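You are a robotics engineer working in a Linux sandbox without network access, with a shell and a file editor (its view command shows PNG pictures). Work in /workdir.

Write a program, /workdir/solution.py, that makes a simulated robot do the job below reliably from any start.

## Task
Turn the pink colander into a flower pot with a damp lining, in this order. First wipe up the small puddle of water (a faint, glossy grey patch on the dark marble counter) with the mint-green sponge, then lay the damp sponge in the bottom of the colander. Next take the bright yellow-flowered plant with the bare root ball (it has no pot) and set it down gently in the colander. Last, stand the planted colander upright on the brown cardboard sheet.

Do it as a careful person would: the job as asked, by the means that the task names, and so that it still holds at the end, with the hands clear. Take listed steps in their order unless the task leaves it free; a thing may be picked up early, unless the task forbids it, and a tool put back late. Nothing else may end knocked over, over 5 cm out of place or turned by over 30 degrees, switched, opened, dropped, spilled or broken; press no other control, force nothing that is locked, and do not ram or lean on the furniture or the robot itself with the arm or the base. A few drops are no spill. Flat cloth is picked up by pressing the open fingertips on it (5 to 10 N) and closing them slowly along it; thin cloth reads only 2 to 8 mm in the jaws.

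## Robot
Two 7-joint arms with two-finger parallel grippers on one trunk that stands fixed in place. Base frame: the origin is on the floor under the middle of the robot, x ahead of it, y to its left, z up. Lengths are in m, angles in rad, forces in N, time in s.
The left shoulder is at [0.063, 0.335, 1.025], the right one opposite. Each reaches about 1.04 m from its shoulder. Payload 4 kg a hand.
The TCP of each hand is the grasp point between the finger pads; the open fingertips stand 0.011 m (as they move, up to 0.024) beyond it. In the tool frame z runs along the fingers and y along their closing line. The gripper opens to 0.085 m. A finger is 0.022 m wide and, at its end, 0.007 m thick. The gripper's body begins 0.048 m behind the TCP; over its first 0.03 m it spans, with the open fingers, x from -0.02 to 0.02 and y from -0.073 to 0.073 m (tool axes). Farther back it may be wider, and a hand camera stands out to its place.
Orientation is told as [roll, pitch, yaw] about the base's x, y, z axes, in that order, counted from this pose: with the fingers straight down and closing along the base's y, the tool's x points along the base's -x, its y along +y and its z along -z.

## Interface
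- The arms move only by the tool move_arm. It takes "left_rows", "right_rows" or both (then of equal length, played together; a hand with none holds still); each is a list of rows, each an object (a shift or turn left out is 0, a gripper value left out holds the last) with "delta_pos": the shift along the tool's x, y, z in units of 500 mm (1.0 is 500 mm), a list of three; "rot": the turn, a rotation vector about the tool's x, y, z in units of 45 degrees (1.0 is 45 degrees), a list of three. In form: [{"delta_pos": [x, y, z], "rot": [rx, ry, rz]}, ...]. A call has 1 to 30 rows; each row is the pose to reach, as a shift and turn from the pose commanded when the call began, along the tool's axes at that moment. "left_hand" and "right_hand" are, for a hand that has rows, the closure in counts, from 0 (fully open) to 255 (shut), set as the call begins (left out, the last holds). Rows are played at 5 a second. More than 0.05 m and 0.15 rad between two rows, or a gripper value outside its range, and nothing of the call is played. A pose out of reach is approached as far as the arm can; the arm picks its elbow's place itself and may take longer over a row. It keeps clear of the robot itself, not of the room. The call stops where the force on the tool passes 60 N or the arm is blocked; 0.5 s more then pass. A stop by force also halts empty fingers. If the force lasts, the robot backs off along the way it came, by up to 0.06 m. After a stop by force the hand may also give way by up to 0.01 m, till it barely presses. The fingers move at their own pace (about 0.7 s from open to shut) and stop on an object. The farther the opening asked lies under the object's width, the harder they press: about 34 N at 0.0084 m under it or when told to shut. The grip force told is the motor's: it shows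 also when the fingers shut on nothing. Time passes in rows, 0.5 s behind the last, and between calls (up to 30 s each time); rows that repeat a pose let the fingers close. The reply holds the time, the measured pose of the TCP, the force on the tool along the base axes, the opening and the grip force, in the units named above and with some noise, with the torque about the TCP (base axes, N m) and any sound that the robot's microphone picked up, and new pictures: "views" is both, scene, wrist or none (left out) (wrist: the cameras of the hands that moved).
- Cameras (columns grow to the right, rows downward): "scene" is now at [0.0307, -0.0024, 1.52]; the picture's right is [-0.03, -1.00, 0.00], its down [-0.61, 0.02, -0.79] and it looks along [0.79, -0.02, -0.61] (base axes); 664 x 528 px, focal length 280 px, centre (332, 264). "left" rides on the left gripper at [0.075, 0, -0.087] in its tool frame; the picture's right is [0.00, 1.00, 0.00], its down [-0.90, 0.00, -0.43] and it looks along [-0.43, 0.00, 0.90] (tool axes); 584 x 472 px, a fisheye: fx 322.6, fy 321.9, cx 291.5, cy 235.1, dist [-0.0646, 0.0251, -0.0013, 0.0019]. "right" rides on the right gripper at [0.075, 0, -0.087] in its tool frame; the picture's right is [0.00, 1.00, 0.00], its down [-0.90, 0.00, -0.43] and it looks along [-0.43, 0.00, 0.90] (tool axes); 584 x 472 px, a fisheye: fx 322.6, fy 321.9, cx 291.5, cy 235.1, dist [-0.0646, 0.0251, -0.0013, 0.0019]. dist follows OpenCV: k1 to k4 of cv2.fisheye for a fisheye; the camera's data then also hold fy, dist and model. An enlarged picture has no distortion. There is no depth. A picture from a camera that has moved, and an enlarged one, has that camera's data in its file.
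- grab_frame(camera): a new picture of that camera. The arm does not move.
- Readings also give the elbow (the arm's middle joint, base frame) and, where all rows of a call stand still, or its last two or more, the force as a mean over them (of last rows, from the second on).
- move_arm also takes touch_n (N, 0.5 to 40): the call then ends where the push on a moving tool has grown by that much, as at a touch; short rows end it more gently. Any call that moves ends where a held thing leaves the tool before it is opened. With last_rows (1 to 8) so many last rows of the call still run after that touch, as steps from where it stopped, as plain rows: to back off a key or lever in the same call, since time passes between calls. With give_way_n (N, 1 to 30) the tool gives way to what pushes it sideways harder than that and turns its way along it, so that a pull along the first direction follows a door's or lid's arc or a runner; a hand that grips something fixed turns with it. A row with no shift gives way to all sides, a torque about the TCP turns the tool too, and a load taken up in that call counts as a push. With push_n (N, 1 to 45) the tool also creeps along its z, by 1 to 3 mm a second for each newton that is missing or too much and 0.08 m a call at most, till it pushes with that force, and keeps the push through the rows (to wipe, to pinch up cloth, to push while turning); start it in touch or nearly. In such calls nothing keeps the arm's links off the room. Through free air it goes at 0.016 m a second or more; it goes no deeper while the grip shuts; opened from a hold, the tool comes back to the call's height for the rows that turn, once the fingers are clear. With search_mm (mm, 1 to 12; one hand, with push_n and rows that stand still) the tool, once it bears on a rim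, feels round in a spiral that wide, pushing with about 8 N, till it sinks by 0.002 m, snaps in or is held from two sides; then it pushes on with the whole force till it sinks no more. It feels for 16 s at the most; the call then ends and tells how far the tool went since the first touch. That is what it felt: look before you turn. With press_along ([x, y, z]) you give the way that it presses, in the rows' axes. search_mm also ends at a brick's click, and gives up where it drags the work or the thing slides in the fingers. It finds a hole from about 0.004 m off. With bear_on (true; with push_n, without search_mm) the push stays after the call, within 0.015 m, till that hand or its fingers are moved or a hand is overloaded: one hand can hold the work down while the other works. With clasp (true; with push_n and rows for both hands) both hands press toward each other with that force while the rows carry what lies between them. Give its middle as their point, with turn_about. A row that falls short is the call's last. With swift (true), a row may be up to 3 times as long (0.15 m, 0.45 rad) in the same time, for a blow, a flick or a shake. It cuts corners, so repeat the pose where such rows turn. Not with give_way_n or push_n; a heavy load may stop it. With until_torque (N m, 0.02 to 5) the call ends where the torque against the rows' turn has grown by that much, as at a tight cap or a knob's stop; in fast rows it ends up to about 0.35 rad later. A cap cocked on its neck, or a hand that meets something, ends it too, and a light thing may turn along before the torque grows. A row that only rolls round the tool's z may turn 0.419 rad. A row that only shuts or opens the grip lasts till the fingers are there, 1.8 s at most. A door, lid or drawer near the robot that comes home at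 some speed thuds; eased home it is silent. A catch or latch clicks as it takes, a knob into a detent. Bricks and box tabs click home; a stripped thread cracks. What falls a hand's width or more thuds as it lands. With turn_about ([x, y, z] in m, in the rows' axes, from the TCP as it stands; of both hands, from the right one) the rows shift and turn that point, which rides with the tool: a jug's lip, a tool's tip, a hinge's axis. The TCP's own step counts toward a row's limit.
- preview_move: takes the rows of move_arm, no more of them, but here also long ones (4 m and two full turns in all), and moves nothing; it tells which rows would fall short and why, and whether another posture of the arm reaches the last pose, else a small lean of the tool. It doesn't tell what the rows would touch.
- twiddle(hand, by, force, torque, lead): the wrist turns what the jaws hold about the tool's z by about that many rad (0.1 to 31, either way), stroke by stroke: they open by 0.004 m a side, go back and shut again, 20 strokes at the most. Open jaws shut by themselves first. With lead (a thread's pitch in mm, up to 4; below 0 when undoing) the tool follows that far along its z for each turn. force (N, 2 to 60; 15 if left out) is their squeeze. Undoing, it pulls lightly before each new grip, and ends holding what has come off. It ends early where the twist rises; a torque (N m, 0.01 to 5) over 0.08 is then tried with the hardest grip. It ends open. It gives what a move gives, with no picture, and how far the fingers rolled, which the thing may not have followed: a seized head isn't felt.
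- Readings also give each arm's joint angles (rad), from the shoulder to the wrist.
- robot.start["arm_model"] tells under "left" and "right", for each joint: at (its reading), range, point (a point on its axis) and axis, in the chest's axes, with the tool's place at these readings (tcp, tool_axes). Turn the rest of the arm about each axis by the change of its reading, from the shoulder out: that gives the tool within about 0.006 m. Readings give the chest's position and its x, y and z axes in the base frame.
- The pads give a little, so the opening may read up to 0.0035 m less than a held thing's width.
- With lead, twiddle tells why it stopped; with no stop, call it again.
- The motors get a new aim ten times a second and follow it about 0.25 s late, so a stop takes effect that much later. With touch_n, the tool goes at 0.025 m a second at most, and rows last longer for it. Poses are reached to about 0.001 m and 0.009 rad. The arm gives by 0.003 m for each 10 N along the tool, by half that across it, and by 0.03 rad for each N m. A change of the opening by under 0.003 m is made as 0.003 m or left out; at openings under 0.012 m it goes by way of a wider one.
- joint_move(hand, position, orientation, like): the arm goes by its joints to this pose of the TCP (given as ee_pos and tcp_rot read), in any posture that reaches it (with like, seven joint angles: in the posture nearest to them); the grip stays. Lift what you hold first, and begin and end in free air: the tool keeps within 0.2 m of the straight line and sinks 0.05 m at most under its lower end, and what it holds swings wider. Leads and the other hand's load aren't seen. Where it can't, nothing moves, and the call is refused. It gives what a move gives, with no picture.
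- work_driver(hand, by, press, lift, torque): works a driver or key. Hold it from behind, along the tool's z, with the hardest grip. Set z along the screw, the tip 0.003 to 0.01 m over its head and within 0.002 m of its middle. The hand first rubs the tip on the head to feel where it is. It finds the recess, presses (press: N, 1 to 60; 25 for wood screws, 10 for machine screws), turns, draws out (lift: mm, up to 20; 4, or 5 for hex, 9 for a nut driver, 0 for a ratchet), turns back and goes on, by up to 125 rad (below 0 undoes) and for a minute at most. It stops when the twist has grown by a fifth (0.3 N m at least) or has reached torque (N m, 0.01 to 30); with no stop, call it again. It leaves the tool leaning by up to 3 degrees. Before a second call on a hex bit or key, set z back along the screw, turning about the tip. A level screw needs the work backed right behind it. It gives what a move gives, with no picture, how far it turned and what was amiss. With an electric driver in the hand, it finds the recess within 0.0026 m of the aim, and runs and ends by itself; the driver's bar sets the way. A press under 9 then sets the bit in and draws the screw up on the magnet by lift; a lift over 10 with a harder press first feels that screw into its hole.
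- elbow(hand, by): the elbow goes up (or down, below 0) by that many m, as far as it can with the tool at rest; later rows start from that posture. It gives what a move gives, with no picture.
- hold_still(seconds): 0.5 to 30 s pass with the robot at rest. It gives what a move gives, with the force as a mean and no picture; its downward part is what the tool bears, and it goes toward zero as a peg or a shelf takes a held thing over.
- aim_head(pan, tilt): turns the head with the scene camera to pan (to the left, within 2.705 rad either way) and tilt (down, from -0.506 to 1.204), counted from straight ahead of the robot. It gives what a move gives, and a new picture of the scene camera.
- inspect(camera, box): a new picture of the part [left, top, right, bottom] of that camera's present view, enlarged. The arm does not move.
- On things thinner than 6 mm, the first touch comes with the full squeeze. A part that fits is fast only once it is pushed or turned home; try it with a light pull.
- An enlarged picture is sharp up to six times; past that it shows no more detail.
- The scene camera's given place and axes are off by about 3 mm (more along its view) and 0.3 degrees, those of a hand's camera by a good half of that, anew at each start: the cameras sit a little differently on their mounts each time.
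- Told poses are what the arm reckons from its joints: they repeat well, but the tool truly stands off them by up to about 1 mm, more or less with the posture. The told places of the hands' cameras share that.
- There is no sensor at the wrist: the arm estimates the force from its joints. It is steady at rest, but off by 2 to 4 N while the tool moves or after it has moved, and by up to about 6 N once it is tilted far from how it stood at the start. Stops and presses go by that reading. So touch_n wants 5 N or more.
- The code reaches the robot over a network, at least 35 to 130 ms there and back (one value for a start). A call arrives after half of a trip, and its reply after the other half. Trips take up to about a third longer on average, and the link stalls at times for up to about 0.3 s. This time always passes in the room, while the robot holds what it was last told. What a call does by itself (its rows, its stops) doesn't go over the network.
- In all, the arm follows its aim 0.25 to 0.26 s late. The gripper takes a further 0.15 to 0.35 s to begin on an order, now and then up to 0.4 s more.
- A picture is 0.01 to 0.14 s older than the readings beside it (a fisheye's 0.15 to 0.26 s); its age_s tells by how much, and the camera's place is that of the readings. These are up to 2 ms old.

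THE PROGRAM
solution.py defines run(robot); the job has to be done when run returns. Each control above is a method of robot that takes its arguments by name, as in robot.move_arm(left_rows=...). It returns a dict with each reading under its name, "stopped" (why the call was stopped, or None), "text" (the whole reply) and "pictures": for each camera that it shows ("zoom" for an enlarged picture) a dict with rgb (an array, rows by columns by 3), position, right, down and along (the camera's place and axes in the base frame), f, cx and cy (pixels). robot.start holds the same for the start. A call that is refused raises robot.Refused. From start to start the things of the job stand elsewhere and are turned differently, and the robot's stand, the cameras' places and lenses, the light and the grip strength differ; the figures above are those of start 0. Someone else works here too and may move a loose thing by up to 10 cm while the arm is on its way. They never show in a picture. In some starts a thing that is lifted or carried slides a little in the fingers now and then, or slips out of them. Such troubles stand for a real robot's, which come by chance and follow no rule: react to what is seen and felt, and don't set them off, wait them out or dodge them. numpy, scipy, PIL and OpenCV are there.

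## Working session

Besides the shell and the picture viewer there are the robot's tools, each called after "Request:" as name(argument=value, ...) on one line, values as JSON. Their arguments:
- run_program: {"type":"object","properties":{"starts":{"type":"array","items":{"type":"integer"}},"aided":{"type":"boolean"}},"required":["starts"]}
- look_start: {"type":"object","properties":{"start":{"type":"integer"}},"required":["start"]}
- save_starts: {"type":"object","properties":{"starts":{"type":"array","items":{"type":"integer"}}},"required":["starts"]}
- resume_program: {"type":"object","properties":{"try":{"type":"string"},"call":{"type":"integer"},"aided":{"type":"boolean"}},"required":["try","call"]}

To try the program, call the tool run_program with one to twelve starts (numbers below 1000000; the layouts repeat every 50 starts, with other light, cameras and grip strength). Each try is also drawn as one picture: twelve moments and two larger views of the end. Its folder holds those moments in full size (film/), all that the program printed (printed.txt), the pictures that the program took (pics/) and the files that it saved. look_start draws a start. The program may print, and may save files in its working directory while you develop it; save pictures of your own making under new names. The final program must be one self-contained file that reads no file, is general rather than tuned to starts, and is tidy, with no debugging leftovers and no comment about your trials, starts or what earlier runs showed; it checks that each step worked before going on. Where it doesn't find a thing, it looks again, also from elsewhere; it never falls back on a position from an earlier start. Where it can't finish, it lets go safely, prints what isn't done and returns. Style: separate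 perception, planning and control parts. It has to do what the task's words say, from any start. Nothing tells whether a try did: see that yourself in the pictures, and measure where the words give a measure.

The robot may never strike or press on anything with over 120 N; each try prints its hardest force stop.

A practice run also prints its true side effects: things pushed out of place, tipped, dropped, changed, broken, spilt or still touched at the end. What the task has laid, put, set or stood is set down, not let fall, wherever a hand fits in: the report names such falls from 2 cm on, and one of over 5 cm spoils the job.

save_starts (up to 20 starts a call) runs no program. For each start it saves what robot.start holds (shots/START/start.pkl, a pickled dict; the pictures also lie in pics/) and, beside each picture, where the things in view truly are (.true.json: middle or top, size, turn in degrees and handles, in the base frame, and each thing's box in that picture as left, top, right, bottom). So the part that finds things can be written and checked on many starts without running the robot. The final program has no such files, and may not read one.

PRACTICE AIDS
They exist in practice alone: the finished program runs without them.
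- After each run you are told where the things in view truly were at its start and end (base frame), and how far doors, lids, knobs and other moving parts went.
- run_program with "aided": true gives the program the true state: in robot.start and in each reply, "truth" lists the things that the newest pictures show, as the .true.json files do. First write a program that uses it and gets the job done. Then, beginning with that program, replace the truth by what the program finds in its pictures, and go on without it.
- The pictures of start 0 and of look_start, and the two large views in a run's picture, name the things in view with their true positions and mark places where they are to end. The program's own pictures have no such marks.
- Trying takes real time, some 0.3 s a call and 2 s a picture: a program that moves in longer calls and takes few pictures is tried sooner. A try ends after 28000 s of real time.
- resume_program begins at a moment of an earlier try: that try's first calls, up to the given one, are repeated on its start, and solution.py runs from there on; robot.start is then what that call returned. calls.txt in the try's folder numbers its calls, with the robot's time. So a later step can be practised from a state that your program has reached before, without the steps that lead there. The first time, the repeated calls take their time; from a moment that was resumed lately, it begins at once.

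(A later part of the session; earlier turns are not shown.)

```bash
cd /workdir/work && cat src/a_head.py src/c_plan.py
```

```text
"""Wipe up the puddle, line the colander with the sponge, plant it and stand it on the cardboard."""
from collections import Counter
from dataclasses import dataclass
from functools import lru_cache
from typing import Callable

import cv2
import numpy as np
from scipy.optimize import minimize
from scipy.spatial.transform import Rotation

# ------------------------------------------------------------------ the things and their measures

COUNTER = 0.91                  # height of the work top
WORK_AREA = (0.30, 1.06, -0.66, 0.62)   # x and y bounds of what the arms can work on

SPONGE_LENGTH, SPONGE_WIDTH, SPONGE_HEIGHT = 0.096, 0.064, 0.024
SHEET_LENGTH, SHEET_WIDTH, SHEET_HEIGHT = 0.36, 0.30, 0.003

RIM_RADIUS, RIM_HEIGHT = 0.1205, 0.130
HANDLE_REACH, HANDLE_HALF, HANDLE_HEIGHT = 0.1365, 0.027, 0.1245
FOOT_RADIUS = 0.072
LINING_HEIGHT = 0.041           # underside of the sponge in the colander, over the colander's foot
BED_HEIGHT = 0.059              # and its top, once the plant weighs on it

BALL_FOOT, BALL_TOP, BALL_HEIGHT = 0.033, 0.0425, 0.070     # radii and height of the root ball
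LEAF_REACH, BLOOM_REACH = 0.10, 0.16        # from the ball's middle to the leaves and to the flowers
CROWN_RADIUS = 0.08
UPRIGHT = np.radians(18)        # a plant that leans less than this stands
LYING = np.radians(81)          # the lean of a plant that lies on the counter

UP = np.array([0.0, 0.0, 1.0])


# ------------------------------------------------------------------ geometry

def level(angle):
    """The level unit vector (or vectors) with that bearing."""
    return np.stack([np.cos(angle), np.sin(angle), np.zeros_like(angle)], -1)


def bearing(vector):
    return float(np.arctan2(vector[1], vector[0]))


def wrap(angle, period=2 * np.pi):
    return (angle + period / 2) % period - period / 2


def at_height(point, z):
    return np.array([point[0], point[1], z], float)


def gap(a, b):
    """Level distance between two points."""
    return float(np.hypot(a[0] - b[0], a[1] - b[1]))


def unit(vector):
    return vector / max(np.linalg.norm(vector), 1e-9)


def cheapest_first(options):
    """Pairs of cost and option, in the order of their cost."""
    return sorted(options, key=lambda entry: entry[0])


def best_of(options):
    """The option of least cost, or None."""
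    return cheapest_first(options)[0][1] if options else None


def turn(axis, angle):
    return Rotation.from_euler(axis, angle).as_matrix()


def angle_between(a, b):
    """Size of the turn between two orientations."""
    return float(Rotation.from_matrix(a.T @ b).magnitude())


def tilt_to(axis):
    """The shortest turn that takes the vertical to that axis."""
    return Rotation.from_rotvec(unit(np.cross(UP, axis)) * np.arccos(np.clip(axis[2], -1, 1))).as_matrix()


FINGERS_DOWN = np.diag([1.0, -1.0, -1.0])       # hand camera ahead, jaws closing sideways


def hand_axes(heading, lean=0.0, roll=0.0):
    """Tool axes with the fingers swung from straight down toward the heading by lean."""
    return turn('z', heading) @ turn('y', -lean) @ FINGERS_DOWN @ turn('z', roll)


@dataclass
class Pose:
    """Place and axes of a tool."""
    point: np.ndarray
    axes: np.ndarray

    def shifted(self, shift):
        return Pose(self.point + shift, self.axes)

    def raised_to(self, z):
        return Pose(at_height(self.point, z), self.axes)

    def backed(self, distance):
        return self.shifted(-distance * self.axes[:, 2])

    def tipped(self, angle):
        """Turned about the jaws' closing line, the fingers toward the hand's camera."""
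        return Pose(self.point, self.axes @ turn('y', angle))

    def toward(self, other, share):
        whole = Rotation.from_matrix(self.axes.T @ other.axes).as_rotvec()
        return Pose(self.point + share * (other.point - self.point),
                    self.axes @ Rotation.from_rotvec(share * whole).as_matrix())


@dataclass
class Spot:
    """Where a thing stands: the middle of its underside, and the bearing of its long axis if known."""
    place: np.ndarray
    yaw: float = None


@dataclass
class Plant:
    """The middle of the root ball, and the direction from there to the flowers."""
    ball: np.ndarray
    axis: np.ndarray

    @property
    def tilt(self):
        return float(np.arccos(np.clip(self.axis[2], -1, 1)))


# ------------------------------------------------------------------ planning: the arms

SHOULDER = {'left': np.array([0.06, 0.33, 1.025]), 'right': np.array([0.06, -0.33, 1.025])}
JOINT_SIGNS = {'left': np.array([-1, 1, 1, 1, 1, 1, 1]), 'right': np.array([1, 1, -1, 1, -1, 1, -1])}
OUTWARD = {'left': 1, 'right': -1}
UPPER_ARM, FOREARM, HAND = 0.421, 0.314, 0.31
HALF_TURN = np.diag([-1.0, -1.0, 1.0])
JAW_SPAN = 0.085

# Balls that fill the gripper, its camera and the wrist: x, y, z in the tool frame, and radius.
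HAND_SHAPE = np.array([
    [0, 0.048, 0.0, 0.013], [0, -0.048, 0.0, 0.013], [0, 0.054, -0.055, 0.022], [0, -0.054, -0.055, 0.022],
    [0, 0, -0.085, 0.042], [0, 0, -0.135, 0.048], [0, 0, -0.19, 0.047], [0, 0, -0.25, 0.05], [0, 0, -HAND, 0.056],
    [0.079, 0, -0.095, 0.02], [0.055, 0.03, -0.147, 0.02], [0.055, -0.03, -0.147, 0.02], [-0.04, 0, -0.098, 0.014]])
HAND_WITH_PLANT = np.vstack([HAND_SHAPE, [-0.007, 0, 0.005, 0.055], [0.117, 0, -0.04, 0.09]])

# Obstacles are upright posts: x, y, radius and top. These are the robot's trunk, the counter, and
# the room that is left to whatever stands on it to either side of the work.
SURROUNDINGS = [(-0.02, 0.0, 0.13, 1.62), (0.6, 0.0, 9.0, COUNTER),
                (0.6, 9.52, 9.0, COUNTER + 0.27), (0.6, -9.64, 9.0, COUNTER + 0.27),
                (0.6, 9.82, 9.0, COUNTER + 0.45), (0.6, -9.82, 9.0, COUNTER + 0.45)]


def limbs(side, angles):
    """Elbow, wrist and tool pose of a posture: seven joint angles, all counted the same way round."""
    upper = turn('ZYZ', angles[:3])
    fore = upper @ turn('y', angles[3])
    axes = fore @ turn('ZYZ', angles[4:]) @ HALF_TURN
    elbow = SHOULDER[side] + UPPER_ARM * upper[:, 2]
    wrist = elbow + FOREARM * fore[:, 2]
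    return elbow, wrist, Pose(wrist + HAND * axes[:, 2], axes)


def ball_joint(axes, near):
    """The three angles of the shoulder or the wrist, with the first within a quarter turn of near."""
    first = near + wrap(bearing(axes[:, 2]) - near, np.pi)
    rest = turn('z', -first) @ axes
    return [first, np.arctan2(rest[0, 2], rest[2, 2]), np.arctan2(rest[1, 0], rest[1, 1])]


def posture(side, pose):
    """The posture for a pose that keeps the elbow high and the wrist least wound up."""
    reach = pose.backed(HAND).point - SHOULDER[side]
    span, along = np.clip(np.linalg.norm(reach), 0.15, UPPER_ARM + FOREARM - 1e-4), unit(reach)
    ahead = (span ** 2 + UPPER_ARM ** 2 - FOREARM ** 2) / (2 * span)
    above = unit(UP - along[2] * along)
    options = []
    for swivel in (0.0, 0.35, -0.35):
        aside = np.cos(swivel) * above + np.sin(swivel) * np.cross(along, above)
        upper = unit(ahead * along + np.sqrt(UPPER_ARM ** 2 - ahead ** 2) * aside)
        fore = unit(span * along - UPPER_ARM * upper)
        hinge = unit(np.cross(upper, fore))
        frame, bend = np.column_stack([np.cross(hinge, upper), hinge, upper]), np.arccos(upper @ fore)
        wrist = ball_joint((frame @ turn('y', bend)).T @ pose.axes @ HALF_TURN, 0.0)
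        options.append((abs(swivel) + abs(wrist[0]), np.array([*ball_joint(frame, bearing(along)), bend, *wrist])))
    return best_of(options)


def twist(side, pose):
    """How far the wrist is wound from its middle in that pose."""
    return abs(posture(side, pose)[[4, 6]].sum())


def reach_margin(side, *poses):
    """How far the worst of these poses is from the ends of the arm's joints, roughly in metres."""
    margins = []
    for pose in poses:
        span = np.linalg.norm(pose.backed(HAND).point - SHOULDER[side])
        angles = posture(side, pose)
        margins += [0.725 - span, span - 0.275, 0.15 * (1.98 - abs(angles[5])), 0.1 * (2.92 - abs(angles[6]))]
    return min(margins)


def distances(side, postures, posts, shape=HAND_SHAPE):
    """For each post, the least distance of the hand and the forearm from it in these postures."""
    balls = []
    for angles in postures:
        elbow, wrist, tool = limbs(side, angles)
        balls.append(np.column_stack([tool.point + shape[:, :3] @ tool.axes.T, shape[:, 3]]))
        balls.append([[*(wrist + share * (elbow - wrist)), 0.06] for share in (0.3, 0.65, 1.0)])
    balls, posts = np.vstack(balls)[:, None], np.reshape(posts, (-1, 4))
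    beside = np.linalg.norm(balls[..., :2] - posts[:, :2], axis=-1) - posts[:, 2]
    over = balls[..., 2] - posts[:, 3]
    outside = np.hypot(np.maximum(beside, 0), np.maximum(over, 0)) + np.minimum(np.maximum(beside, over), 0)
    return (outside - balls[..., 3]).min(0)


def clearance(side, posts, *poses):
    return float(distances(side, [posture(side, pose) for pose in poses], posts).min(initial=1.0))


def colander_posts(colander):
    x, y, floor = colander.place
    top = floor + RIM_HEIGHT + 0.002
    if colander.yaw is None:
        return [(x, y, HANDLE_REACH + 0.008, top)]
    grips = [colander.place + (HANDLE_REACH - 0.014) * level(colander.yaw + half + off)
             for half in (0, np.pi) for off in (-0.2, 0, 0.2)]
    return [(x, y, RIM_RADIUS, top)] + [(grip[0], grip[1], 0.022, top) for grip in grips]


def wall_posts(colander):
    """The colander as a hollow thing that gives way a little, for a hand that reaches into it."""
    ring = colander.place + (RIM_RADIUS + 0.005) * level(np.linspace(0, 2 * np.pi, 36, endpoint=False))
    return [(x, y, 0.005, floor + RIM_HEIGHT) for x, y, floor in ring]


def plant_posts(plant):
    crown = plant.ball + 0.13 * plant.axis
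    return [(*plant.ball[:2], BALL_TOP, plant.ball[2] + BALL_TOP), (*crown[:2], CROWN_RADIUS, crown[2] + 0.07)]


def outstretched(side, direction, radius, z, lean):
    """The hand in front of its shoulder in that direction, leaning the same way."""
    return Pose(at_height(SHOULDER[side] + radius * level(direction), z), hand_axes(direction, lean))


def parked(side):
    return outstretched(side, OUTWARD[side] * np.radians(66), 0.39, 1.28, 0.4)


def plan_route(side, start, goal, posts, shape):
    """Postures that lead from the start posture to the goal's, rising where the direct way is too tight."""
    end = posture(side, goal)
    posts = SURROUNDINGS + posts
    wanted = np.minimum(0.05, distances(side, [start, end], posts, shape) - 0.004)
    shoulder, tuck = np.array([0, -1.0, 0, 0, 0, 0, 0]), np.array([0, -1.0, 0, 0.6, 0, 0, 0])
    detours = [[]] + [[(share, size * way) for share in shares] for size in (0.15, 0.3, 0.5, 0.75)
                      for way in (shoulder, tuck) for shares in ([0.5], [0.1], [0.9], [0.1, 0.9], [0.0, 1.0])]
    routes = []
    for detour in detours:
        stops = [start] + [start + share * (end - start) + lift for share, lift in detour] + [end]
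        legs = list(zip(stops, stops[1:]))
        passed = [angles for a, b in legs for angles in np.linspace(a, b, 2 + int(abs(b - a).max() / 0.1))]
        lack = np.maximum(wanted - distances(side, passed, posts, shape), 0).sum()
        lack += max(max(stop[3] for stop in stops) - 2.45, 0)
        routes.append((lack + 0.001 * sum(abs(b - a).max() + 1 for a, b in legs), legs))
        if not detour and lack == 0:
            break
    return [stop for a, b in best_of(routes) for stop in straight_legs(side, a, b)]


def straight_legs(side, start, end):
    """Halve a turn of the joints until the tool hardly strays from the straight line on any leg."""
    first, middle, last = (limbs(side, angles)[2].point for angles in (start, (start + end) / 2, end))
    if np.linalg.norm(middle - (first + last) / 2) < 0.12 and middle[2] > min(first[2], last[2]) - 0.03:
        return [end]
    return straight_legs(side, start, (start + end) / 2) + straight_legs(side, (start + end) / 2, end)


# ------------------------------------------------------------------ planning: the steps

SPONGE_GRIP = 0.024             # height of the TCP over the underside of the held sponge
STROKE = 0.055                  # half the length of a wiping stroke

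BALL_GRIP = 0.008               # of the TCP over the middle of the held root ball
BALL_SHORT = 0.003              # and short of its axis
PICK_LEAN = np.radians(70)      # any steeper, and the hand camera meets the crown
RELEASE_LEAN = np.radians(58)   # any flatter, and the gripper meets the rim
RELEASE_AHEAD = 0.014           # the plant rights itself toward the hand as the hand leaves
RELEASE_HEIGHT = 0.1095         # any higher, and the wide top of the ball sticks in the open jaws
CARRY_HEIGHT = COUNTER + 0.22
HANGING_HEIGHT = CARRY_HEIGHT + 0.06    # for a plant that hangs on the fingers by its leaves
CRADLE = np.radians(18)         # the carried plant is tipped back, so that it leans into the jaws

WALL_GRIP, WALL_RADIUS, WALL_LEAN = 0.098, 0.103, np.radians(23)
COLANDER_LIFT = 0.034           # clears the cardboard's edge even if the colander sags in the jaws
PAD_LENGTH = 0.036              # the lever by which a sagging colander prises the jaws apart


def plan_lookouts(target, eye):
    """Each arm's high pose that sees the target from another side than that eye does; the better first."""
    plans = []
    for side in SHOULDER:
        options = []
        for distance, z, lean, cost in ((0.3, 1.28, np.radians(55), 0.0), (0.18, 1.3, np.radians(25), 1.0)):
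            for heading in np.radians(np.arange(-90, 91, 10)):
                pose = Pose(at_height(target - distance * level(heading), z), hand_axes(heading, lean))
                if reach_margin(side, pose) > 0.02 and clearance(side, SURROUNDINGS, pose) > 0.05:
                    apart = abs(wrap(heading - bearing(target - eye)))
                    options.append((cost + gap(pose.point, parked(side).point) - min(apart, 1.1), (side, pose)))
        plans += cheapest_first(options)[:1]
    return [plan for _, plan in cheapest_first(plans)]


def plan_sponge_grasp(sponge, posts):
    """Arm and pose that take the sponge across its width from above."""
    options = []
    for side in SHOULDER:
        for heading in (sponge.yaw, sponge.yaw + np.pi):
            for lean in (0.0, 0.3, -0.3):
                pose = Pose(sponge.place + SPONGE_GRIP * UP, hand_axes(heading, lean))
                room = clearance(side, posts, pose, pose.backed(0.05), pose.backed(0.1))
                if reach_margin(side, pose, pose.backed(0.15)) > 0 and room > -0.01:
                    cost = 0.02 * twist(side, pose) + 0.1 * gap(pose.point, SHOULDER[side]) + 0.2 * abs(lean)
                    options.append((cost - 5 * min(room, 0.02), (side, pose)))
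    return best_of(options)


def plan_stroke(side, puddle, posts):
    """The two ends of a stroke of the sponge's long side across the puddle, off its middle only if need be."""
    options = []
    for off in (0.0, -0.015, 0.015, -0.03, 0.03, -0.045, 0.045):
        for heading in np.radians(np.arange(-180, 180, 15)):
            middle = Pose(puddle + off * level(heading) + SPONGE_GRIP * UP, hand_axes(heading))
            for half in (STROKE, 0.6 * STROKE):
                ends = [middle.shifted(sign * half * middle.axes[:, 1]) for sign in (-1, 1)]
                room = clearance(side, posts, *ends, middle, *(end.backed(0.06) for end in ends))
                if reach_margin(side, *ends, *(end.backed(0.06) for end in ends)) > 0 and room > 0:
                    options.append((0.01 * twist(side, middle) - min(room, 0.05) - half, ends))
        if options:
            break
    return best_of(options)


def over_colander(side, colander, heading):
    """The hand high over the colander, its camera toward that heading or away from it."""
    poses = [Pose(colander.place + 0.2 * UP, hand_axes(heading + half)) for half in (0, np.pi)]
    return min(poses, key=lambda pose: twist(side, pose))


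def cradled(pose, tip=CRADLE):
    """The pose in which a plant is carried, over one in which it is taken or set down."""
    return pose.raised_to(CARRY_HEIGHT).tipped(tip)


def under_leaves(grasp):
    """The pose in which the level fingers are clear of the leaves of a plant that would be gripped in that one."""
    return grasp.shifted(0.017 * UP).tipped(CRADLE)


def lift_way(plant, grasp):
    """The hand's way up with the plant. One that stood is tipped back as it rises."""
    if plant.tilt > UPRIGHT:
        return [grasp.shifted(0.13 * UP)]
    return [grasp.shifted(0.08 * UP).tipped(CRADLE), cradled(grasp)]


def plan_hover(side, start, release):
    """Where the plant is carried to over the colander: tipped back as far as the arm's reach allows."""
    upright = release.tipped(PICK_LEAN - RELEASE_LEAN)
    for tip in np.linspace(CRADLE, 0, 7):
        hover = cradled(upright, tip)
        if reach_margin(side, *(start.toward(hover, share) for share in (0.7, 0.85, 1.0))) > 0.005:
            break
    return hover


def fit_for_planting(slide):
    """Whether a plant that has moved in the jaws by this much will still come to stand on the lining."""
    rise, ahead, pitch = slide
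    return -0.003 < rise < 0.006 and abs(ahead) < 0.004 and np.radians(-6) < pitch < np.radians(3.5)


def release_pose(colander, heading):
    """Where the hand lets the plant go: its ball on the lining, the gripper just clear of the rim."""
    return Pose(colander.place + RELEASE_AHEAD * level(heading) + RELEASE_HEIGHT * UP, hand_axes(heading, RELEASE_LEAN))


def over_rim(release, lack):
    """The release pose made steeper, for a gripper that meets the rim that much too early."""
    return release.tipped(-np.clip(lack, 0, 0.007) / (RIM_RADIUS + RELEASE_AHEAD))


def drawn_out(release):
    """Where the open jaws are clear of the ball: drawn back on the level, and steeper for the rim's sake."""
    heading = bearing(release.axes[:, 2])
    return Pose(release.point - 0.022 * level(heading) + 0.002 * UP, hand_axes(heading, RELEASE_LEAN - np.radians(6)))


def plan_release_heading(side, colander, lining_yaw=None):
    """The heading for setting the plant in: along the sponge, so that the ball's edge lands on it."""
    options = []
    for heading in np.radians(np.arange(-110, 111, 3)):
        pose = release_pose(colander, heading)
        margin = reach_margin(side, pose, pose.raised_to(CARRY_HEIGHT), drawn_out(pose).backed(0.13))
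        if margin > 0:
            cost = -min(margin, 0.05) + 0.02 * abs(heading + OUTWARD[side] * np.radians(55))
            if colander.yaw is not None:
                cost += 0.03 * max(0.5 - abs(wrap(heading - colander.yaw, np.pi)), 0)
            if lining_yaw is not None:
                cost += 0.3 * abs(wrap(heading - lining_yaw, np.pi))
            options.append((cost, heading))
    return best_of(options)


def ball_way(plant, heading, flatter=0.0):
    """The hand's way to the root ball, from the side that would have that heading were the plant upright.

    It comes in low, where the ball is narrow, and then rises.
    """
    tilt = tilt_to(plant.axis)
    grasp = Pose(plant.ball + tilt @ (BALL_GRIP * UP - BALL_SHORT * level(heading)),
                 tilt @ hand_axes(heading, PICK_LEAN + flatter))
    low = grasp.shifted(-0.012 * plant.axis)
    return [grasp.backed(0.12).shifted(0.03 * UP), low.backed(0.065),
            low.shifted(-0.04 * tilt @ level(heading)), low, grasp]


def ball_options(side, plant, posts, headings, flatter=0.0, leeway=-0.04):
    """Cost and heading of each way in which that arm can get its jaws round the root ball."""
    for heading in np.radians(headings):
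        way = ball_way(plant, heading, flatter)
        margin = reach_margin(side, way[0], way[3], lift_way(plant, way[4])[-1])
        if margin > 0:
            room, outer = (clearance(side, near, way[0], way[1], way[3]) for near in (posts, SURROUNDINGS))
            if room > 0.002 and outer > leeway:
                yield -min(margin, 0.04) - 2 * min(room, 0.06) - 2 * min(outer, 0.01), heading


def plan_standing_grasp(plant, posts):
    """The heading for the right hand, which does the planting, to take a standing plant from the side."""
    return best_of([(cost + 0.03 * abs(heading - np.radians(45)), heading)
                    for cost, heading in ball_options('right', plant, posts, np.arange(-20, 101, 3))])


def plan_fallen_grasps(plant, posts):
    """Arm, heading and added lean for taking a fallen plant from above: each arm's best, the better first."""
    fallen = bearing(plant.axis)
    spread = np.degrees(np.arcsin(0.64 / max(np.sin(plant.tilt), 0.64)))    # any wider puts a finger under the ball
    headings = np.degrees(fallen) + np.linspace(-spread, spread, 17)
    plans = []
    for side in SHOULDER:
        options = [(cost + 0.2 * abs(heading - fallen) + 0.3 * flatter, (side, heading, flatter))
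                   for flatter in np.radians([0, 10, 20, 27, 34])
                   for cost, heading in ball_options(side, plant, posts, headings, flatter)]
        plans += cheapest_first(options)[:1]
    return [plan for _, plan in cheapest_first(plans)]


def plan_standing_place(side, places, colander):
    """The plant as that arm can stand it on a bare place, for the right hand to take it; and the heading.

    Places near the middle of the counter's depth keep the plant within reach should it topple.
    """
    posts = colander_posts(colander)
    options = []
    for place in places:
        plant = Plant(place + BALL_HEIGHT / 2 * UP, UP)
        if gap(place, colander.place) > 0.25 and place[1] > colander.place[1]:
            takes = [cost for cost, _ in ball_options('right', plant, posts, np.arange(0, 91, 10), leeway=0.008)]
            if not takes:
                continue
            for cost, heading in ball_options(side, plant, posts, np.arange(-50, 91, 10), leeway=0.008):
                cost += min(takes) + 0.01 * abs(heading - np.radians(35)) + 0.4 * abs(place[0] - 0.58)
                options.append((cost, (plant, heading)))
    return best_of(options)


def wall_pose(place, heading, roll):
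    """The jaws astride the colander's wall, the fingers pointing down along it toward the heading."""
    return Pose(place - WALL_RADIUS * level(heading) + WALL_GRIP * UP, hand_axes(heading, WALL_LEAN, roll))


def on_sheet(sheet, point, margin):
    """Whether a point lies over the cardboard, at least that far inside its edges."""
    along, across, _ = abs((point - sheet.place) @ turn('z', sheet.yaw))
    return along < SHEET_LENGTH / 2 - margin and across < SHEET_WIDTH / 2 - margin


def plan_set_down(side, goal, roll):
    """The pose that stands the held colander as near the goal as the arm reaches, and how far short it is."""
    heading = bearing(goal - SHOULDER[side])
    for short in np.arange(0, 0.3, 0.003):
        pose = wall_pose(goal - short * level(heading), heading, roll)
        if reach_margin(side, pose, pose.shifted(COLANDER_LIFT * UP)) > 0:
            break
    return pose, short


def colander_way(grasp, down):
    """Stops and paces of the held colander: up, and then across, each in three gentle stages."""
    lift = [(grasp.shifted(share * COLANDER_LIFT * UP), 0.003) for share in (0.25, 0.55, 1.0)]
    return lift + [(grasp.toward(down, share).shifted(COLANDER_LIFT * UP), 0.01) for share in (0.33, 0.67, 1.0)]


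def levelled(pose, prised):
    """The pose tipped back and raised by the sag of a colander that has prised the jaws this far apart."""
    sag = np.clip(prised / PAD_LENGTH, 0, 0.32)
    back = Rotation.from_rotvec(-sag * level(bearing(pose.axes[:, 2]) + np.pi / 2))
    return Pose(pose.point + 0.1 * max(sag - 0.15, 0) * UP, back.as_matrix() @ pose.axes)


def plan_colander_grasp(colander, goal, posts):
    """Arm, heading and roll for pinching the wall between the handles."""
    options = []
    for side in SHOULDER:
        facing = bearing(colander.place - SHOULDER[side])
        for roll in (np.pi / 2, -np.pi / 2):
            _, short = plan_set_down(side, goal, roll)
            for heading in facing + np.radians(np.arange(-75, 76, 3)):
                pose = wall_pose(colander.place, heading, roll)
                margin = reach_margin(side, pose, pose.backed(0.12))
                free = abs(wrap(heading - colander.yaw, np.pi))
                if margin > 0 and free > np.radians(32):
                    cost = (3 * short - 2 * min(clearance(side, posts, pose, pose.backed(0.06)), 0.0)
                            - min(margin, 0.04) - 0.05 * min(free, np.radians(55)) - 10 * min(free, np.radians(38))
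                            + 0.02 * abs(heading - bearing(goal - SHOULDER[side]))
                            + 0.01 * twist(side, pose) + 0.1 * gap(goal, SHOULDER[side]))
                    options.append((cost, (side, heading, roll)))
    return best_of(options)
```

```bash
cd /workdir/work && cat src/d_ctl.py; cat t40.py t39.py; ls ../runs | tail -30
```

```text
# ------------------------------------------------------------------ control

HEAD_TILT = 0.72
TOLD_AXES = np.diag([-1.0, 1.0, -1.0])          # of a tool whose roll, pitch and yaw read zero


class Setback(Exception):
    """A step did not go as planned; it may be tried again after a new look."""


def in_rows(start, goal, step, spin):
    """The poses along a straight line, easing in and out, no farther apart than step and spin."""
    count = int(max(np.linalg.norm(goal.point - start.point) / step, angle_between(start.axes, goal.axes) / spin)) + 1
    pace = np.ones(count)
    if count > 3:
        pace = np.minimum(np.minimum(np.arange(1, count + 3), np.arange(count + 2, 0, -1)) / 2.5, 1)
    return [start.toward(goal, share) for share in np.cumsum(pace) / pace.sum()]


class Rig:
    """The robot and its latest readings."""

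    def __init__(self, robot):
        self.robot = robot
        self.readings = dict(robot.start)
        self.overview = None            # the scene camera's view straight ahead
        self.pan = None
        self.asked = {}                 # the opening last asked of each hand

    def call(self, control, **arguments):
        try:
            reply = getattr(self.robot, control)(**arguments)
        except self.robot.Refused as refusal:
            raise Setback(f'{control} was refused: {refusal}')
        self.readings.update(reply)
        return reply

    def pose(self, side):
        point, angles = self.readings[side + '_ee_pos'], self.readings[side + '_tcp_rot']
        return Pose(np.array(point), turn('xyz', angles) @ TOLD_AXES)

    def opening(self, side):
        return self.readings[side + '_grip_width']

    def look(self, side):
        return View(self.call('grab_frame', camera=side)['pictures'][side])

    def look_round(self, pan=0.0):
        view = View(self.call('aim_head', pan=pan, tilt=HEAD_TILT)['pictures']['scene'])
        self.pan = pan
        if pan == 0:
            self.overview = view
        return view

    def zoom(self, centre, half):
        if self.pan != 0:
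            self.look_round()
        return View(self.call('inspect', camera='scene', box=self.overview.box(centre, half))['pictures']['zoom'])

    def play(self, side, goals, step, spin=0.08, **options):
        """Straight lines through the goals; returns why the robot stopped, or None."""
        legs = zip([self.pose(side), *goals], goals)
        poses = [pose for start, goal in legs for pose in in_rows(start, goal, step, spin)]
        for first in range(0, len(poses), 30):
            now = self.pose(side)
            rows = [{'delta_pos': (now.axes.T @ (pose.point - now.point) / 0.5).tolist(),
                     'rot': (Rotation.from_matrix(now.axes.T @ pose.axes).as_rotvec() / (np.pi / 4)).tolist()}
                    for pose in poses[first:first + 30]]
            stopped = self.call('move_arm', **{side + '_rows': rows}, **options)['stopped']
            if stopped:
                return stopped
        return None

    def expect(self, side, goal, stopped=None):
        if stopped:
            raise Setback(stopped)
        now = self.pose(side)
        if np.linalg.norm(now.point - goal.point) > 0.012 or angle_between(now.axes, goal.axes) > 0.08:
            raise Setback(f'the {side} hand fell short of {goal.point.round(3)}')

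    def move(self, side, *goals, step=0.02, spin=0.08):
        """Straight lines through free air."""
        self.expect(side, goals[-1], self.play(side, goals, step, spin))

    def feel(self, side, *goals, touch=6, step=0.005):
        """Go slowly through the goals until the tool bears on something; tells whether it did."""
        stopped = self.play(side, goals, step, touch_n=touch)
        if stopped and 'as much as was asked' not in stopped:
            raise Setback(stopped)
        return bool(stopped)

    def swing(self, side, pose, angles):
        """One turn of the joints to that pose and posture; tells whether the robot found a way."""
        try:
            reply = self.call('joint_move', hand=side, position=pose.point.tolist(),
                              orientation=Rotation.from_matrix(pose.axes @ TOLD_AXES).as_euler('xyz').tolist(),
                              like=(angles * JOINT_SIGNS[side]).tolist())
        except Setback:
            return False
        self.expect(side, pose, reply['stopped'])
        return True

    def travel(self, side, goal, posts, shape=HAND_SHAPE):
        """Go by the joints to the goal, clear of the posts; where a leg is refused, go half of it by rows."""
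        for _ in range(4):
            last = np.array(self.readings[side + '_joint angles']) * JOINT_SIGNS[side]
            route = plan_route(side, last, goal, posts, shape)
            for angles, pose in zip(route, [limbs(side, angles)[2] for angles in route[:-1]] + [goal]):
                if not self.swing(side, pose, angles):
                    self.move(side, *(limbs(side, last + share * (angles - last))[2] for share in (0.25, 0.5)))
                    break
                last = angles
            else:
                return
        raise Setback(f'the {side} arm found no way to {goal.point.round(3)}')

    def park(self, side, posts):
        if np.linalg.norm(self.pose(side).point - parked(side).point) > 0.02:
            self.travel(side, parked(side), posts)

    def grip(self, side, opening):
        """Move the jaws and wait for them."""
        self.asked[side] = opening
        closure = int(round(255 * (1 - opening / JAW_SPAN)))
        still = [{'delta_pos': [0, 0, 0]}] * 4
        for _ in range(2):
            if not self.call('move_arm', **{side + '_rows': still, side + '_hand': closure})['stopped']:
                return

    def open(self, side):
        if self.opening(side) < JAW_SPAN - 0.002:
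            self.grip(side, JAW_SPAN)
# end views of the runs of one call: the last zoom of the plant, and the final scene picture
import sys,glob,os,numpy as np
from PIL import Image
from data import sheet
I=[];L=[]
for d in sorted(glob.glob('/workdir/runs/%s_start*'%sys.argv[1])):
    Z=sorted(glob.glob(d+'/pics/*zoom.png'))
    for f in Z[-2:][:1]:
        I.append(np.array(Image.open(f).convert('RGB'))); L.append(d.split('_')[-1])
    F=np.array(Image.open(d+'/film.png').convert('RGB'))[600:1000,68:571]
    I.append(F); L.append(d.split('_')[-1]+' end')
sheet(I,6,330,L)
import glob,re,sys
rows=[]
for d in sorted(glob.glob('/workdir/runs/0*_start*')):
    if int(d.split('/')[-1][:3])<int(sys.argv[1]): continue
    try: L=open(d+'/trace.txt').read().split('\n')
    except Exception: continue
    cur=[]
    for l in L+['0 0 x']:
        m=re.search(r'^\d+ \S+ (stand|fetch)\S*carry_colander move_arm (\w) \[(.*?)\] F \[(.*?)\] w (\S+) g (\S+).*?co\[(.*?)\] (\S+) t(\d+) ye\[(.*?)\] \S+ t(\d+)',l)
        if m and float(m[6])>5: cur.append(m)
        elif cur and 'move_arm' not in l or (cur and m is None):
            rows.append((float(cur[0][6]),d.split('/')[-1],cur[0][1],cur[0][2],' '.join(f"w{float(c[5])*1e3:.1f}/c{c[9]}/z{float(c[7].split(',')[2])-.976:.3f}/p{c[11]}" for c in cur))); cur=[]
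for r in sorted(rows): print(*r)
063_start62
064_start2
065_start52
066_start52
067_start40
067_start41
067_start42
067_start43
067_start44
067_start45
067_start46
067_start47
067_start48
067_start49
068_start49
069_start49
070_start49
071_start49
072_start238
072_start239
072_start240
072_start241
072_start242
072_start243
072_start244
072_start245
072_start246
072_start247
072_start248
072_start249
```

```bash
cd /workdir/work && ./final.sh && cp ../solution.py final_d.py && md5sum ../solution.py && grep -n "DEV\|SPY\|truth" ../solution.py | head
```

```text
undefined []
1700 lines
7685f384472c54275dc80ecfa67a5edf  ../solution.py
```

Request:
run_program(starts=[300,301,302,303,304,305,306,307,308,309,310,311])

```text
start 300: the program ran to its end; ended at 1899 s after 853 calls; force stops 0; side effects: none; picture: runs/073_start300/film.png
truly, at the start (base frame, m): mint sponge middle [0.55, -0.42, 0.922]; colander middle [0.539, -0.148, 0.976], turned -82.0 degrees; yellow kalanchoe middle [0.723, 0.355, 1.023], turned -126.0 degrees; spray card top [0.908, 0.007, 0.913], turned 177.0 degrees
truly, at the end (base frame, m): mint sponge middle [0.534, -0.144, 0.963]; colander middle [0.538, -0.147, 0.976], turned -82.0 degrees; yellow kalanchoe middle [0.723, 0.355, 1.023], turned -126.0 degrees; spray card top [0.908, 0.007, 0.913], turned 177.0 degrees; rain boot middle [0.28, -1.0, 1.096], turned -70.0 degrees; lid middle [0.51, -0.85, 1.087], turned 90.0 degrees; spray paint can middle [0.51, -0.85, 0.998], turned 90.0 degrees; cream kalanchoe middle [0.551, 0.648, 1.032], turned 90.0 degrees
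Setback: the sponge does not lie squarely in the bottom of the colander.
Setback: the sponge was not found.
Setback: the sponge was not found.
Setback: the sponge was not found.
Setback: the sponge was not found.
Setback: the sponge was not found.
Setback: the sponge was not found.
Setback: the sponge was not found.
Setback: the sponge was not found.
Setback: the sponge was not found.
Setback: the sponge was not found.
Setback: the sponge was not found.
Setback: the sponge was not found.
Setback: the sponge was not found.
Setback: the sponge was not found.
Not done: lay the sponge in the colander; set the plant in the colander; stand the colander on the cardboard.

start 301: the program ran to its end; ended at 258 s after 125 calls; force stops 0; side effects: none; picture: runs/073_start301/film.png
truly, at the start (base frame, m): mint sponge middle [0.55, -0.37, 0.922]; colander middle [0.555, -0.087, 0.976], turned -172.0 degrees; yellow kalanchoe middle [0.505, 0.403, 1.023], turned -51.0 degrees; spray card top [0.921, 0.084, 0.913], turned -86.0 degrees
truly, at the end (base frame, m): mint sponge middle [0.905, 0.079, 0.961]; colander middle [0.904, 0.079, 0.98], turned -151.0 degrees; yellow kalanchoe middle [0.912, 0.094, 1.084], turned -28.0 degrees; spray card top [0.921, 0.084, 0.913], turned -86.0 degrees; rain boot middle [0.28, -0.95, 1.096], turned -70.0 degrees; lid middle [0.51, -0.8, 1.087], turned 90.0 degrees; spray paint can middle [0.51, -0.8, 0.998], turned 90.0 degrees; cream kalanchoe middle [0.551, 0.698, 1.032], turned 90.0 degrees
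The job is done.

start 302: the program ran to its end; ended at 258 s after 127 calls; force stops 0; side effects: none; picture: runs/073_start302/film.png
truly, at the start (base frame, m): mint sponge middle [0.5, -0.37, 0.922]; colander middle [0.442, -0.058, 0.976], turned -89.0 degrees; yellow kalanchoe middle [0.506, 0.363, 1.023], turned 27.0 degrees; spray card top [0.848, 0.17, 0.913], turned 84.0 degrees
truly, at the end (base frame, m): mint sponge middle [0.85, 0.173, 0.961]; colander middle [0.848, 0.17, 0.98], turned -92.0 degrees; yellow kalanchoe middle [0.831, 0.181, 1.083], turned 54.0 degrees; spray card top [0.848, 0.17, 0.913], turned 84.0 degrees; lid middle [0.46, -0.8, 1.087], turned 90.0 degrees; rain boot middle [0.23, -0.95, 1.096], turned -70.0 degrees; spray paint can middle [0.46, -0.8, 0.998], turned 90.0 degrees; cream kalanchoe middle [0.501, 0.698, 1.032], turned 90.0 degrees; orange mini rose middle [0.503, 0.818, 1.043], turned 90.0 degrees; nursery pot middle [0.514, 0.696, 0.958], turned 90.0 degrees
truly, parts that move: left wall cupboard door turns from 0 (shut) to 108 (open) degrees: 0 at the start, 0 to 0 on the way, 0 at the end; kitchen scale tare button slides from 0 (shut) to 2 (open) mm: -0 at the start, -0 to -0 on the way, -0 at the end; plant mister trigger turns from 0 (shut) to 20 (open) degrees: -0 at the start, -0 to -0 on the way, -0 at the end
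The job is done.

start 303: the program ran to its end; ended at 333 s after 164 calls; force stops 0; side effects: none; picture: runs/073_start303/film.png
truly, at the start (base frame, m): mint sponge middle [0.5, -0.32, 0.922]; colander middle [0.469, -0.054, 0.976], turned -88.0 degrees; yellow kalanchoe middle [0.429, 0.388, 1.023], turned -101.0 degrees; spray card top [0.825, 0.074, 0.913], turned 9.0 degrees
truly, at the end (base frame, m): mint sponge middle [0.835, 0.079, 0.961]; colander middle [0.835, 0.082, 0.98], turned -90.0 degrees; yellow kalanchoe middle [0.849, 0.079, 1.084], turned -108.0 degrees; spray card top [0.825, 0.074, 0.913], turned 9.0 degrees; rain boot middle [0.23, -0.9, 1.096], turned -70.0 degrees; lid middle [0.46, -0.75, 1.087], turned 90.0 degrees; spray paint can middle [0.46, -0.75, 0.998], turned 90.0 degrees; cream kalanchoe middle [0.501, 0.748, 1.032], turned 90.0 degrees; nursery pot middle [0.514, 0.635, 0.958], turned 90.0 degrees; nursery pot middle [0.514, 0.746, 0.958], turned 90.0 degrees
truly, parts that move: left wall cupboard door turns from 0 (shut) to 108 (open) degrees: 0 at the start, 0 to 0 on the way, 0 at the end; plant mister trigger turns from 0 (shut) to 20 (open) degrees: -0 at the start, -0 to -0 on the way, -0 at the end
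Setback: the plant has slid in the jaws.
The job is done.

start 304: the program ran to its end; ended at 267 s after 127 calls; force stops 0; side effects: none; picture: runs/073_start304/film.png
truly, at the start (base frame, m): mint sponge middle [0.55, -0.37, 0.922]; colander middle [0.507, 0.029, 0.976], turned -81.0 degrees; yellow kalanchoe middle [0.482, 0.351, 1.023], turned -26.0 degrees; spray card top [0.89, 0.2, 0.913], turned 173.0 degrees
truly, at the end (base frame, m): mint sponge middle [0.89, 0.206, 0.961]; colander middle [0.891, 0.204, 0.98], turned -81.0 degrees; yellow kalanchoe middle [0.897, 0.217, 1.085], turned -21.0 degrees; spray card top [0.89, 0.2, 0.913], turned 173.0 degrees; rain boot middle [0.28, -0.95, 1.096], turned -70.0 degrees; lid middle [0.51, -0.8, 1.087], turned 90.0 degrees; spray paint can middle [0.51, -0.8, 0.998], turned 90.0 degrees; cream kalanchoe middle [0.551, 0.698, 1.032], turned 90.0 degrees
truly, parts that move: kitchen scale tare button slides from 0 (shut) to 2 (open) mm: -0 at the start, -0 to -0 on the way, -0 at the end; plant mister trigger turns from 0 (shut) to 20 (open) degrees: -0 at the start, -0 to -0 on the way, -0 at the end
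The job is done.

start 305: the program ran to its end; ended at 268 s after 130 calls; force stops 0; side effects: none; picture: runs/073_start305/film.png
truly, at the start (base frame, m): mint sponge middle [0.55, -0.42, 0.922]; colander middle [0.557, -0.184, 0.976], turned -3.0 degrees; yellow kalanchoe middle [0.595, 0.335, 1.023], turned 147.0 degrees; spray card top [0.87, -0.038, 0.913], turned 90.0 degrees
truly, at the end (base frame, m): mint sponge middle [0.873, -0.032, 0.96]; colander middle [0.872, -0.032, 0.98], turned -43.0 degrees; yellow kalanchoe middle [0.858, -0.038, 1.083], turned 117.0 degrees; spray card top [0.87, -0.038, 0.913], turned 90.0 degrees; rain boot middle [0.28, -1.0, 1.096], turned -70.0 degrees; lid middle [0.51, -0.85, 1.087], turned 90.0 degrees; spray paint can middle [0.51, -0.85, 0.998], turned 90.0 degrees; cream kalanchoe middle [0.551, 0.648, 1.032], turned 90.0 degrees
truly, parts that move: plant mister trigger turns from 0 (shut) to 20 (open) degrees: -0 at the start, -0 to -0 on the way, -0 at the end; left wall cupboard door turns from 0 (shut) to 108 (open) degrees: 0 at the start, 0 to 0 on the way, 0 at the end
The job is done.

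start 306: the program ran to its end; ended at 262 s after 129 calls; force stops 0; side effects: none; picture: runs/073_start306/film.png
truly, at the start (base frame, m): mint sponge middle [0.55, -0.37, 0.922]; colander middle [0.534, -0.009, 0.976], turned 72.0 degrees; yellow kalanchoe middle [0.491, 0.309, 1.023], turned 142.0 degrees; spray card top [0.887, 0.015, 0.913], turned 94.0 degrees
truly, at the end (base frame, m): mint sponge middle [0.884, 0.013, 0.961]; colander middle [0.884, 0.013, 0.98], turned 74.0 degrees; yellow kalanchoe middle [0.87, 0.003, 1.083], turned 151.0 degrees; spray card top [0.887, 0.015, 0.913], turned 94.0 degrees; rain boot middle [0.28, -0.95, 1.096], turned -70.0 degrees; lid middle [0.51, -0.8, 1.087], turned 90.0 degrees; spray paint can middle [0.51, -0.8, 0.998], turned 90.0 degrees; cream kalanchoe middle [0.551, 0.698, 1.032], turned 90.0 degrees
truly, parts that move: plant mister trigger turns from 0 (shut) to 20 (open) degrees: -0 at the start, -0 to -0 on the way, -0 at the end
The job is done.

start 307: the program ran to its end; ended at 354 s after 173 calls; force stops 0; side effects: none; picture: runs/073_start307/film.png
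truly, at the start (base frame, m): mint sponge middle [0.5, -0.42, 0.922]; colander middle [0.466, -0.1, 0.976], turned 79.0 degrees; yellow kalanchoe middle [0.419, 0.289, 1.023], turned 53.0 degrees; spray card top [0.851, 0.051, 0.913], turned 75.0 degrees
truly, at the end (base frame, m): mint sponge middle [0.852, 0.06, 0.961]; colander middle [0.853, 0.059, 0.98], turned 77.0 degrees; yellow kalanchoe middle [0.841, 0.068, 1.084], turned 55.0 degrees; spray card top [0.851, 0.051, 0.913], turned 75.0 degrees; lid middle [0.46, -0.85, 1.087], turned 90.0 degrees; rain boot middle [0.23, -1.0, 1.096], turned -70.0 degrees; spray paint can middle [0.46, -0.85, 0.998], turned 90.0 degrees; cream kalanchoe middle [0.501, 0.648, 1.032], turned 90.0 degrees; orange mini rose middle [0.503, 0.768, 1.043], turned 90.0 degrees; nursery pot middle [0.514, 0.646, 0.958], turned 90.0 degrees; nursery pot middle [0.514, 0.757, 0.958], turned 90.0 degrees
truly, parts that move: plant mister trigger turns from 0 (shut) to 20 (open) degrees: -0 at the start, -0 to -0 on the way, -0 at the end; kitchen scale tare button slides from 0 (shut) to 2 (open) mm: -0 at the start, -0 to -0 on the way, -0 at the end
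Setback: the plant has slid in the jaws.
The job is done.

start 308: the program ran to its end; ended at 347 s after 166 calls; force stops 0; side effects: none; picture: runs/073_start308/film.png
truly, at the start (base frame, m): mint sponge middle [0.5, -0.37, 0.922]; colander middle [0.469, -0.07, 0.976], turned -109.0 degrees; yellow kalanchoe middle [0.634, 0.395, 1.023], turned 108.0 degrees; spray card top [0.86, 0.098, 0.913], turned -178.0 degrees
truly, at the end (base frame, m): mint sponge middle [0.865, 0.098, 0.961]; colander middle [0.867, 0.1, 0.98], turned -114.0 degrees; yellow kalanchoe middle [0.847, 0.102, 1.083], turned 111.0 degrees; spray card top [0.86, 0.098, 0.913], turned -178.0 degrees; lid middle [0.46, -0.8, 1.087], turned 90.0 degrees; rain boot middle [0.23, -0.95, 1.096], turned -70.0 degrees; spray paint can middle [0.46, -0.8, 0.998], turned 90.0 degrees; cream kalanchoe middle [0.501, 0.698, 1.032], turned 90.0 degrees; orange mini rose middle [0.503, 0.818, 1.043], turned 90.0 degrees; nursery pot middle [0.514, 0.696, 0.958], turned 90.0 degrees
truly, parts that move: plant mister trigger turns from 0 (shut) to 20 (open) degrees: -0 at the start, -0 to -0 on the way, -0 at the end; kitchen scale tare button slides from 0 (shut) to 2 (open) mm: -0 at the start, -0 to -0 on the way, -0 at the end; left wall cupboard door turns from 0 (shut) to 108 (open) degrees: 0 at the start, 0 to 0 on the way, 0 at the end
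Setback: the plant has slid in the jaws.
The job is done.

start 309: the program ran to its end; ended at 413 s after 199 calls; force stops 0; side effects: none; picture: runs/073_start309/film.png
truly, at the start (base frame, m): mint sponge middle [0.5, -0.37, 0.922]; colander middle [0.479, -0.059, 0.976], turned -6.0 degrees; yellow kalanchoe middle [0.571, 0.353, 1.023], turned -32.0 degrees; spray card top [0.851, 0.155, 0.913], turned -101.0 degrees
truly, at the end (base frame, m): mint sponge middle [0.854, 0.146, 0.96]; colander middle [0.853, 0.147, 0.98], turned 34.0 degrees; yellow kalanchoe middle [0.848, 0.163, 1.084], turned 18.0 degrees; spray card top [0.851, 0.155, 0.913], turned -101.0 degrees; lid middle [0.46, -0.8, 1.087], turned 90.0 degrees; rain boot middle [0.23, -0.95, 1.096], turned -70.0 degrees; spray paint can middle [0.46, -0.8, 0.998], turned 90.0 degrees; cream kalanchoe middle [0.501, 0.698, 1.032], turned 90.0 degrees; orange mini rose middle [0.503, 0.818, 1.043], turned 90.0 degrees; nursery pot middle [0.514, 0.696, 0.958], turned 90.0 degrees
truly, parts that move: left wall cupboard door turns from 0 (shut) to 108 (open) degrees: 0 at the start, 0 to 0 on the way, 0 at the end; plant mister trigger turns from 0 (shut) to 20 (open) degrees: -0 at the start, -0 to -0 on the way, -0 at the end; kitchen scale tare button slides from 0 (shut) to 2 (open) mm: -0 at the start, -0 to -0 on the way, -0 at the end
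Setback: the plant has slid in the jaws.
Setback: the plant has slid in the jaws.
The job is done.

start 310: the program ran to its end; ended at 261 s after 129 calls; force stops 0; side effects: none; picture: runs/073_start310/film.png
truly, at the start (base frame, m): mint sponge middle [0.5, -0.37, 0.922]; colander middle [0.478, 0.005, 0.976], turned 77.0 degrees; yellow kalanchoe middle [0.572, 0.413, 1.023], turned 158.0 degrees; spray card top [0.871, 0.134, 0.913], turned 98.0 degrees
truly, at the end (base frame, m): mint sponge middle [0.876, 0.126, 0.961]; colander middle [0.88, 0.132, 0.98], turned 73.0 degrees; yellow kalanchoe middle [0.878, 0.123, 1.084], turned 172.0 degrees; spray card top [0.871, 0.134, 0.913], turned 98.0 degrees; lid middle [0.46, -0.8, 1.087], turned 90.0 degrees; rain boot middle [0.23, -0.95, 1.096], turned -70.0 degrees; spray paint can middle [0.46, -0.8, 0.998], turned 90.0 degrees; cream kalanchoe middle [0.501, 0.698, 1.032], turned 90.0 degrees; orange mini rose middle [0.503, 0.818, 1.043], turned 90.0 degrees; nursery pot middle [0.514, 0.696, 0.958], turned 90.0 degrees
truly, parts that move: plant mister trigger turns from 0 (shut) to 20 (open) degrees: -0 at the start, -0 to -0 on the way, -0 at the end; left wall cupboard door turns from 0 (shut) to 108 (open) degrees: 0 at the start, 0 to 0 on the way, 0 at the end; kitchen scale tare button slides from 0 (shut) to 2 (open) mm: -0 at the start, -0 to -0 on the way, -0 at the end
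The job is done.

start 311: the program ran to its end; ended at 269 s after 130 calls; force stops 0; side effects: none; picture: runs/073_start311/film.png
truly, at the start (base frame, m): mint sponge middle [0.45, -0.32, 0.922]; colander middle [0.419, 0.065, 0.976], turned 91.0 degrees; yellow kalanchoe middle [0.414, 0.423, 1.023], turned 68.0 degrees; spray card top [0.808, 0.089, 0.913], turned 1.0 degrees
truly, at the end (base frame, m): mint sponge middle [0.811, 0.093, 0.96]; colander middle [0.811, 0.093, 0.98], turned 89.0 degrees; yellow kalanchoe middle [0.796, 0.099, 1.083], turned 73.0 degrees; spray card top [0.808, 0.089, 0.913], turned 1.0 degrees; lid middle [0.41, -0.75, 1.087], turned 90.0 degrees; rain boot middle [0.18, -0.9, 1.096], turned -70.0 degrees; spray paint can middle [0.41, -0.75, 0.998], turned 90.0 degrees; cream kalanchoe middle [0.451, 0.748, 1.032], turned 90.0 degrees; nursery pot middle [0.464, 0.635, 0.958], turned 90.0 degrees; nursery pot middle [0.464, 0.746, 0.958], turned 90.0 degrees; leopard print shoe middle [0.46, -0.61, 0.931], turned 65.0 degrees
truly, parts that move: plant mister trigger turns from 0 (shut) to 20 (open) degrees: -0 at the start, -0 to -0 on the way, -0 at the end
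The job is done.
```

```bash
cd /workdir/work && cat t38.py; ls ../runs/073_start300/pics | head -40; sed -n 1,70p ../runs/073_start300/calls.txt | cut -c1-160
```

```text
import sys,glob,os,numpy as np
from PIL import Image
from data import sheet
d='/workdir/runs/'+sys.argv[1]
F=[f for f in sorted(glob.glob(d+'/pics/*.png')) if int(sys.argv[2])<=int(os.path.basename(f)[:3])<=int(sys.argv[3]) and any(k in os.path.basename(f) for k in sys.argv[4].split(','))]
print(len(F))
F=F[:30]
sheet([np.array(Image.open(f).convert('RGB')) for f in F],6,320,[os.path.basename(f)[:-4] for f in F])
000_left.json
000_left.png
000_right.json
000_right.png
000_scene.json
000_scene.png
006_scene.json
006_scene.png
007_zoom.json
007_zoom.png
008_scene.json
008_scene.png
009_zoom.json
009_zoom.png
013_zoom.json
013_zoom.png
014_right.json
014_right.png
018_scene.json
018_scene.png
021_right.json
021_right.png
024_right.json
024_right.png
030_right.json
030_right.png
034_right.json
034_right.png
039_right.json
039_right.png
042_zoom.json
042_zoom.png
043_right.json
043_right.png
044_scene.json
044_scene.png
045_zoom.json
045_zoom.png
049_right.json
049_right.png
1 4.4 s joint_move
2 8.8 s joint_move
3 17.2 s joint_move
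4 18.4 s aim_head
5 18.6 s inspect
6 19.8 s aim_head
7 20.1 s inspect
8 24.6 s joint_move
9 26.8 s joint_move
10 26.9 s inspect
11 27.0 s grab_frame
12 29.1 s joint_move
13 33.3 s joint_move
14 34.4 s aim_head
15 36.8 s joint_move
16 39.2 s joint_move
17 39.3 s grab_frame
18 41.4 s move_arm
19 41.5 s grab_frame
20 42.6 s move_arm
21 45.0 s move_arm
22 46.8 s move_arm
23 48.0 s move_arm
24 48.1 s grab_frame
25 51.1 s joint_move
26 52.1 s move_arm
27 52.2 s grab_frame
28 54.6 s move_arm
29 60.6 s move_arm
30 62.6 s move_arm
31 62.7 s grab_frame
32 68.4 s joint_move
33 68.5 s inspect
34 68.6 s grab_frame
35 69.8 s aim_head
36 70.0 s inspect
37 74.1 s joint_move
38 77.7 s joint_move
39 77.8 s grab_frame
40 77.9 s grab_frame
41 81.5 s move_arm
42 83.9 s move_arm
43 85.9 s move_arm
44 88.5 s move_arm
45 88.6 s grab_frame
46 91.4 s move_arm
47 94.2 s joint_move
48 97.0 s joint_move
49 98.6 s move_arm
50 99.7 s aim_head
51 99.9 s inspect
52 101.2 s aim_head
53 104.0 s joint_move
54 106.8 s joint_move
55 106.9 s grab_frame
56 109.7 s joint_move
57 112.6 s joint_move
58 114.0 s aim_head
59 115.6 s joint_move
60 118.1 s joint_move
61 120.7 s joint_move
62 120.8 s grab_frame
63 123.8 s joint_move
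64 126.6 s joint_move
65 128.3 s aim_head
66 131.5 s joint_move
67 134.2 s joint_move
68 134.3 s grab_frame
69 137.2 s joint_move
70 140.0 s joint_move
```

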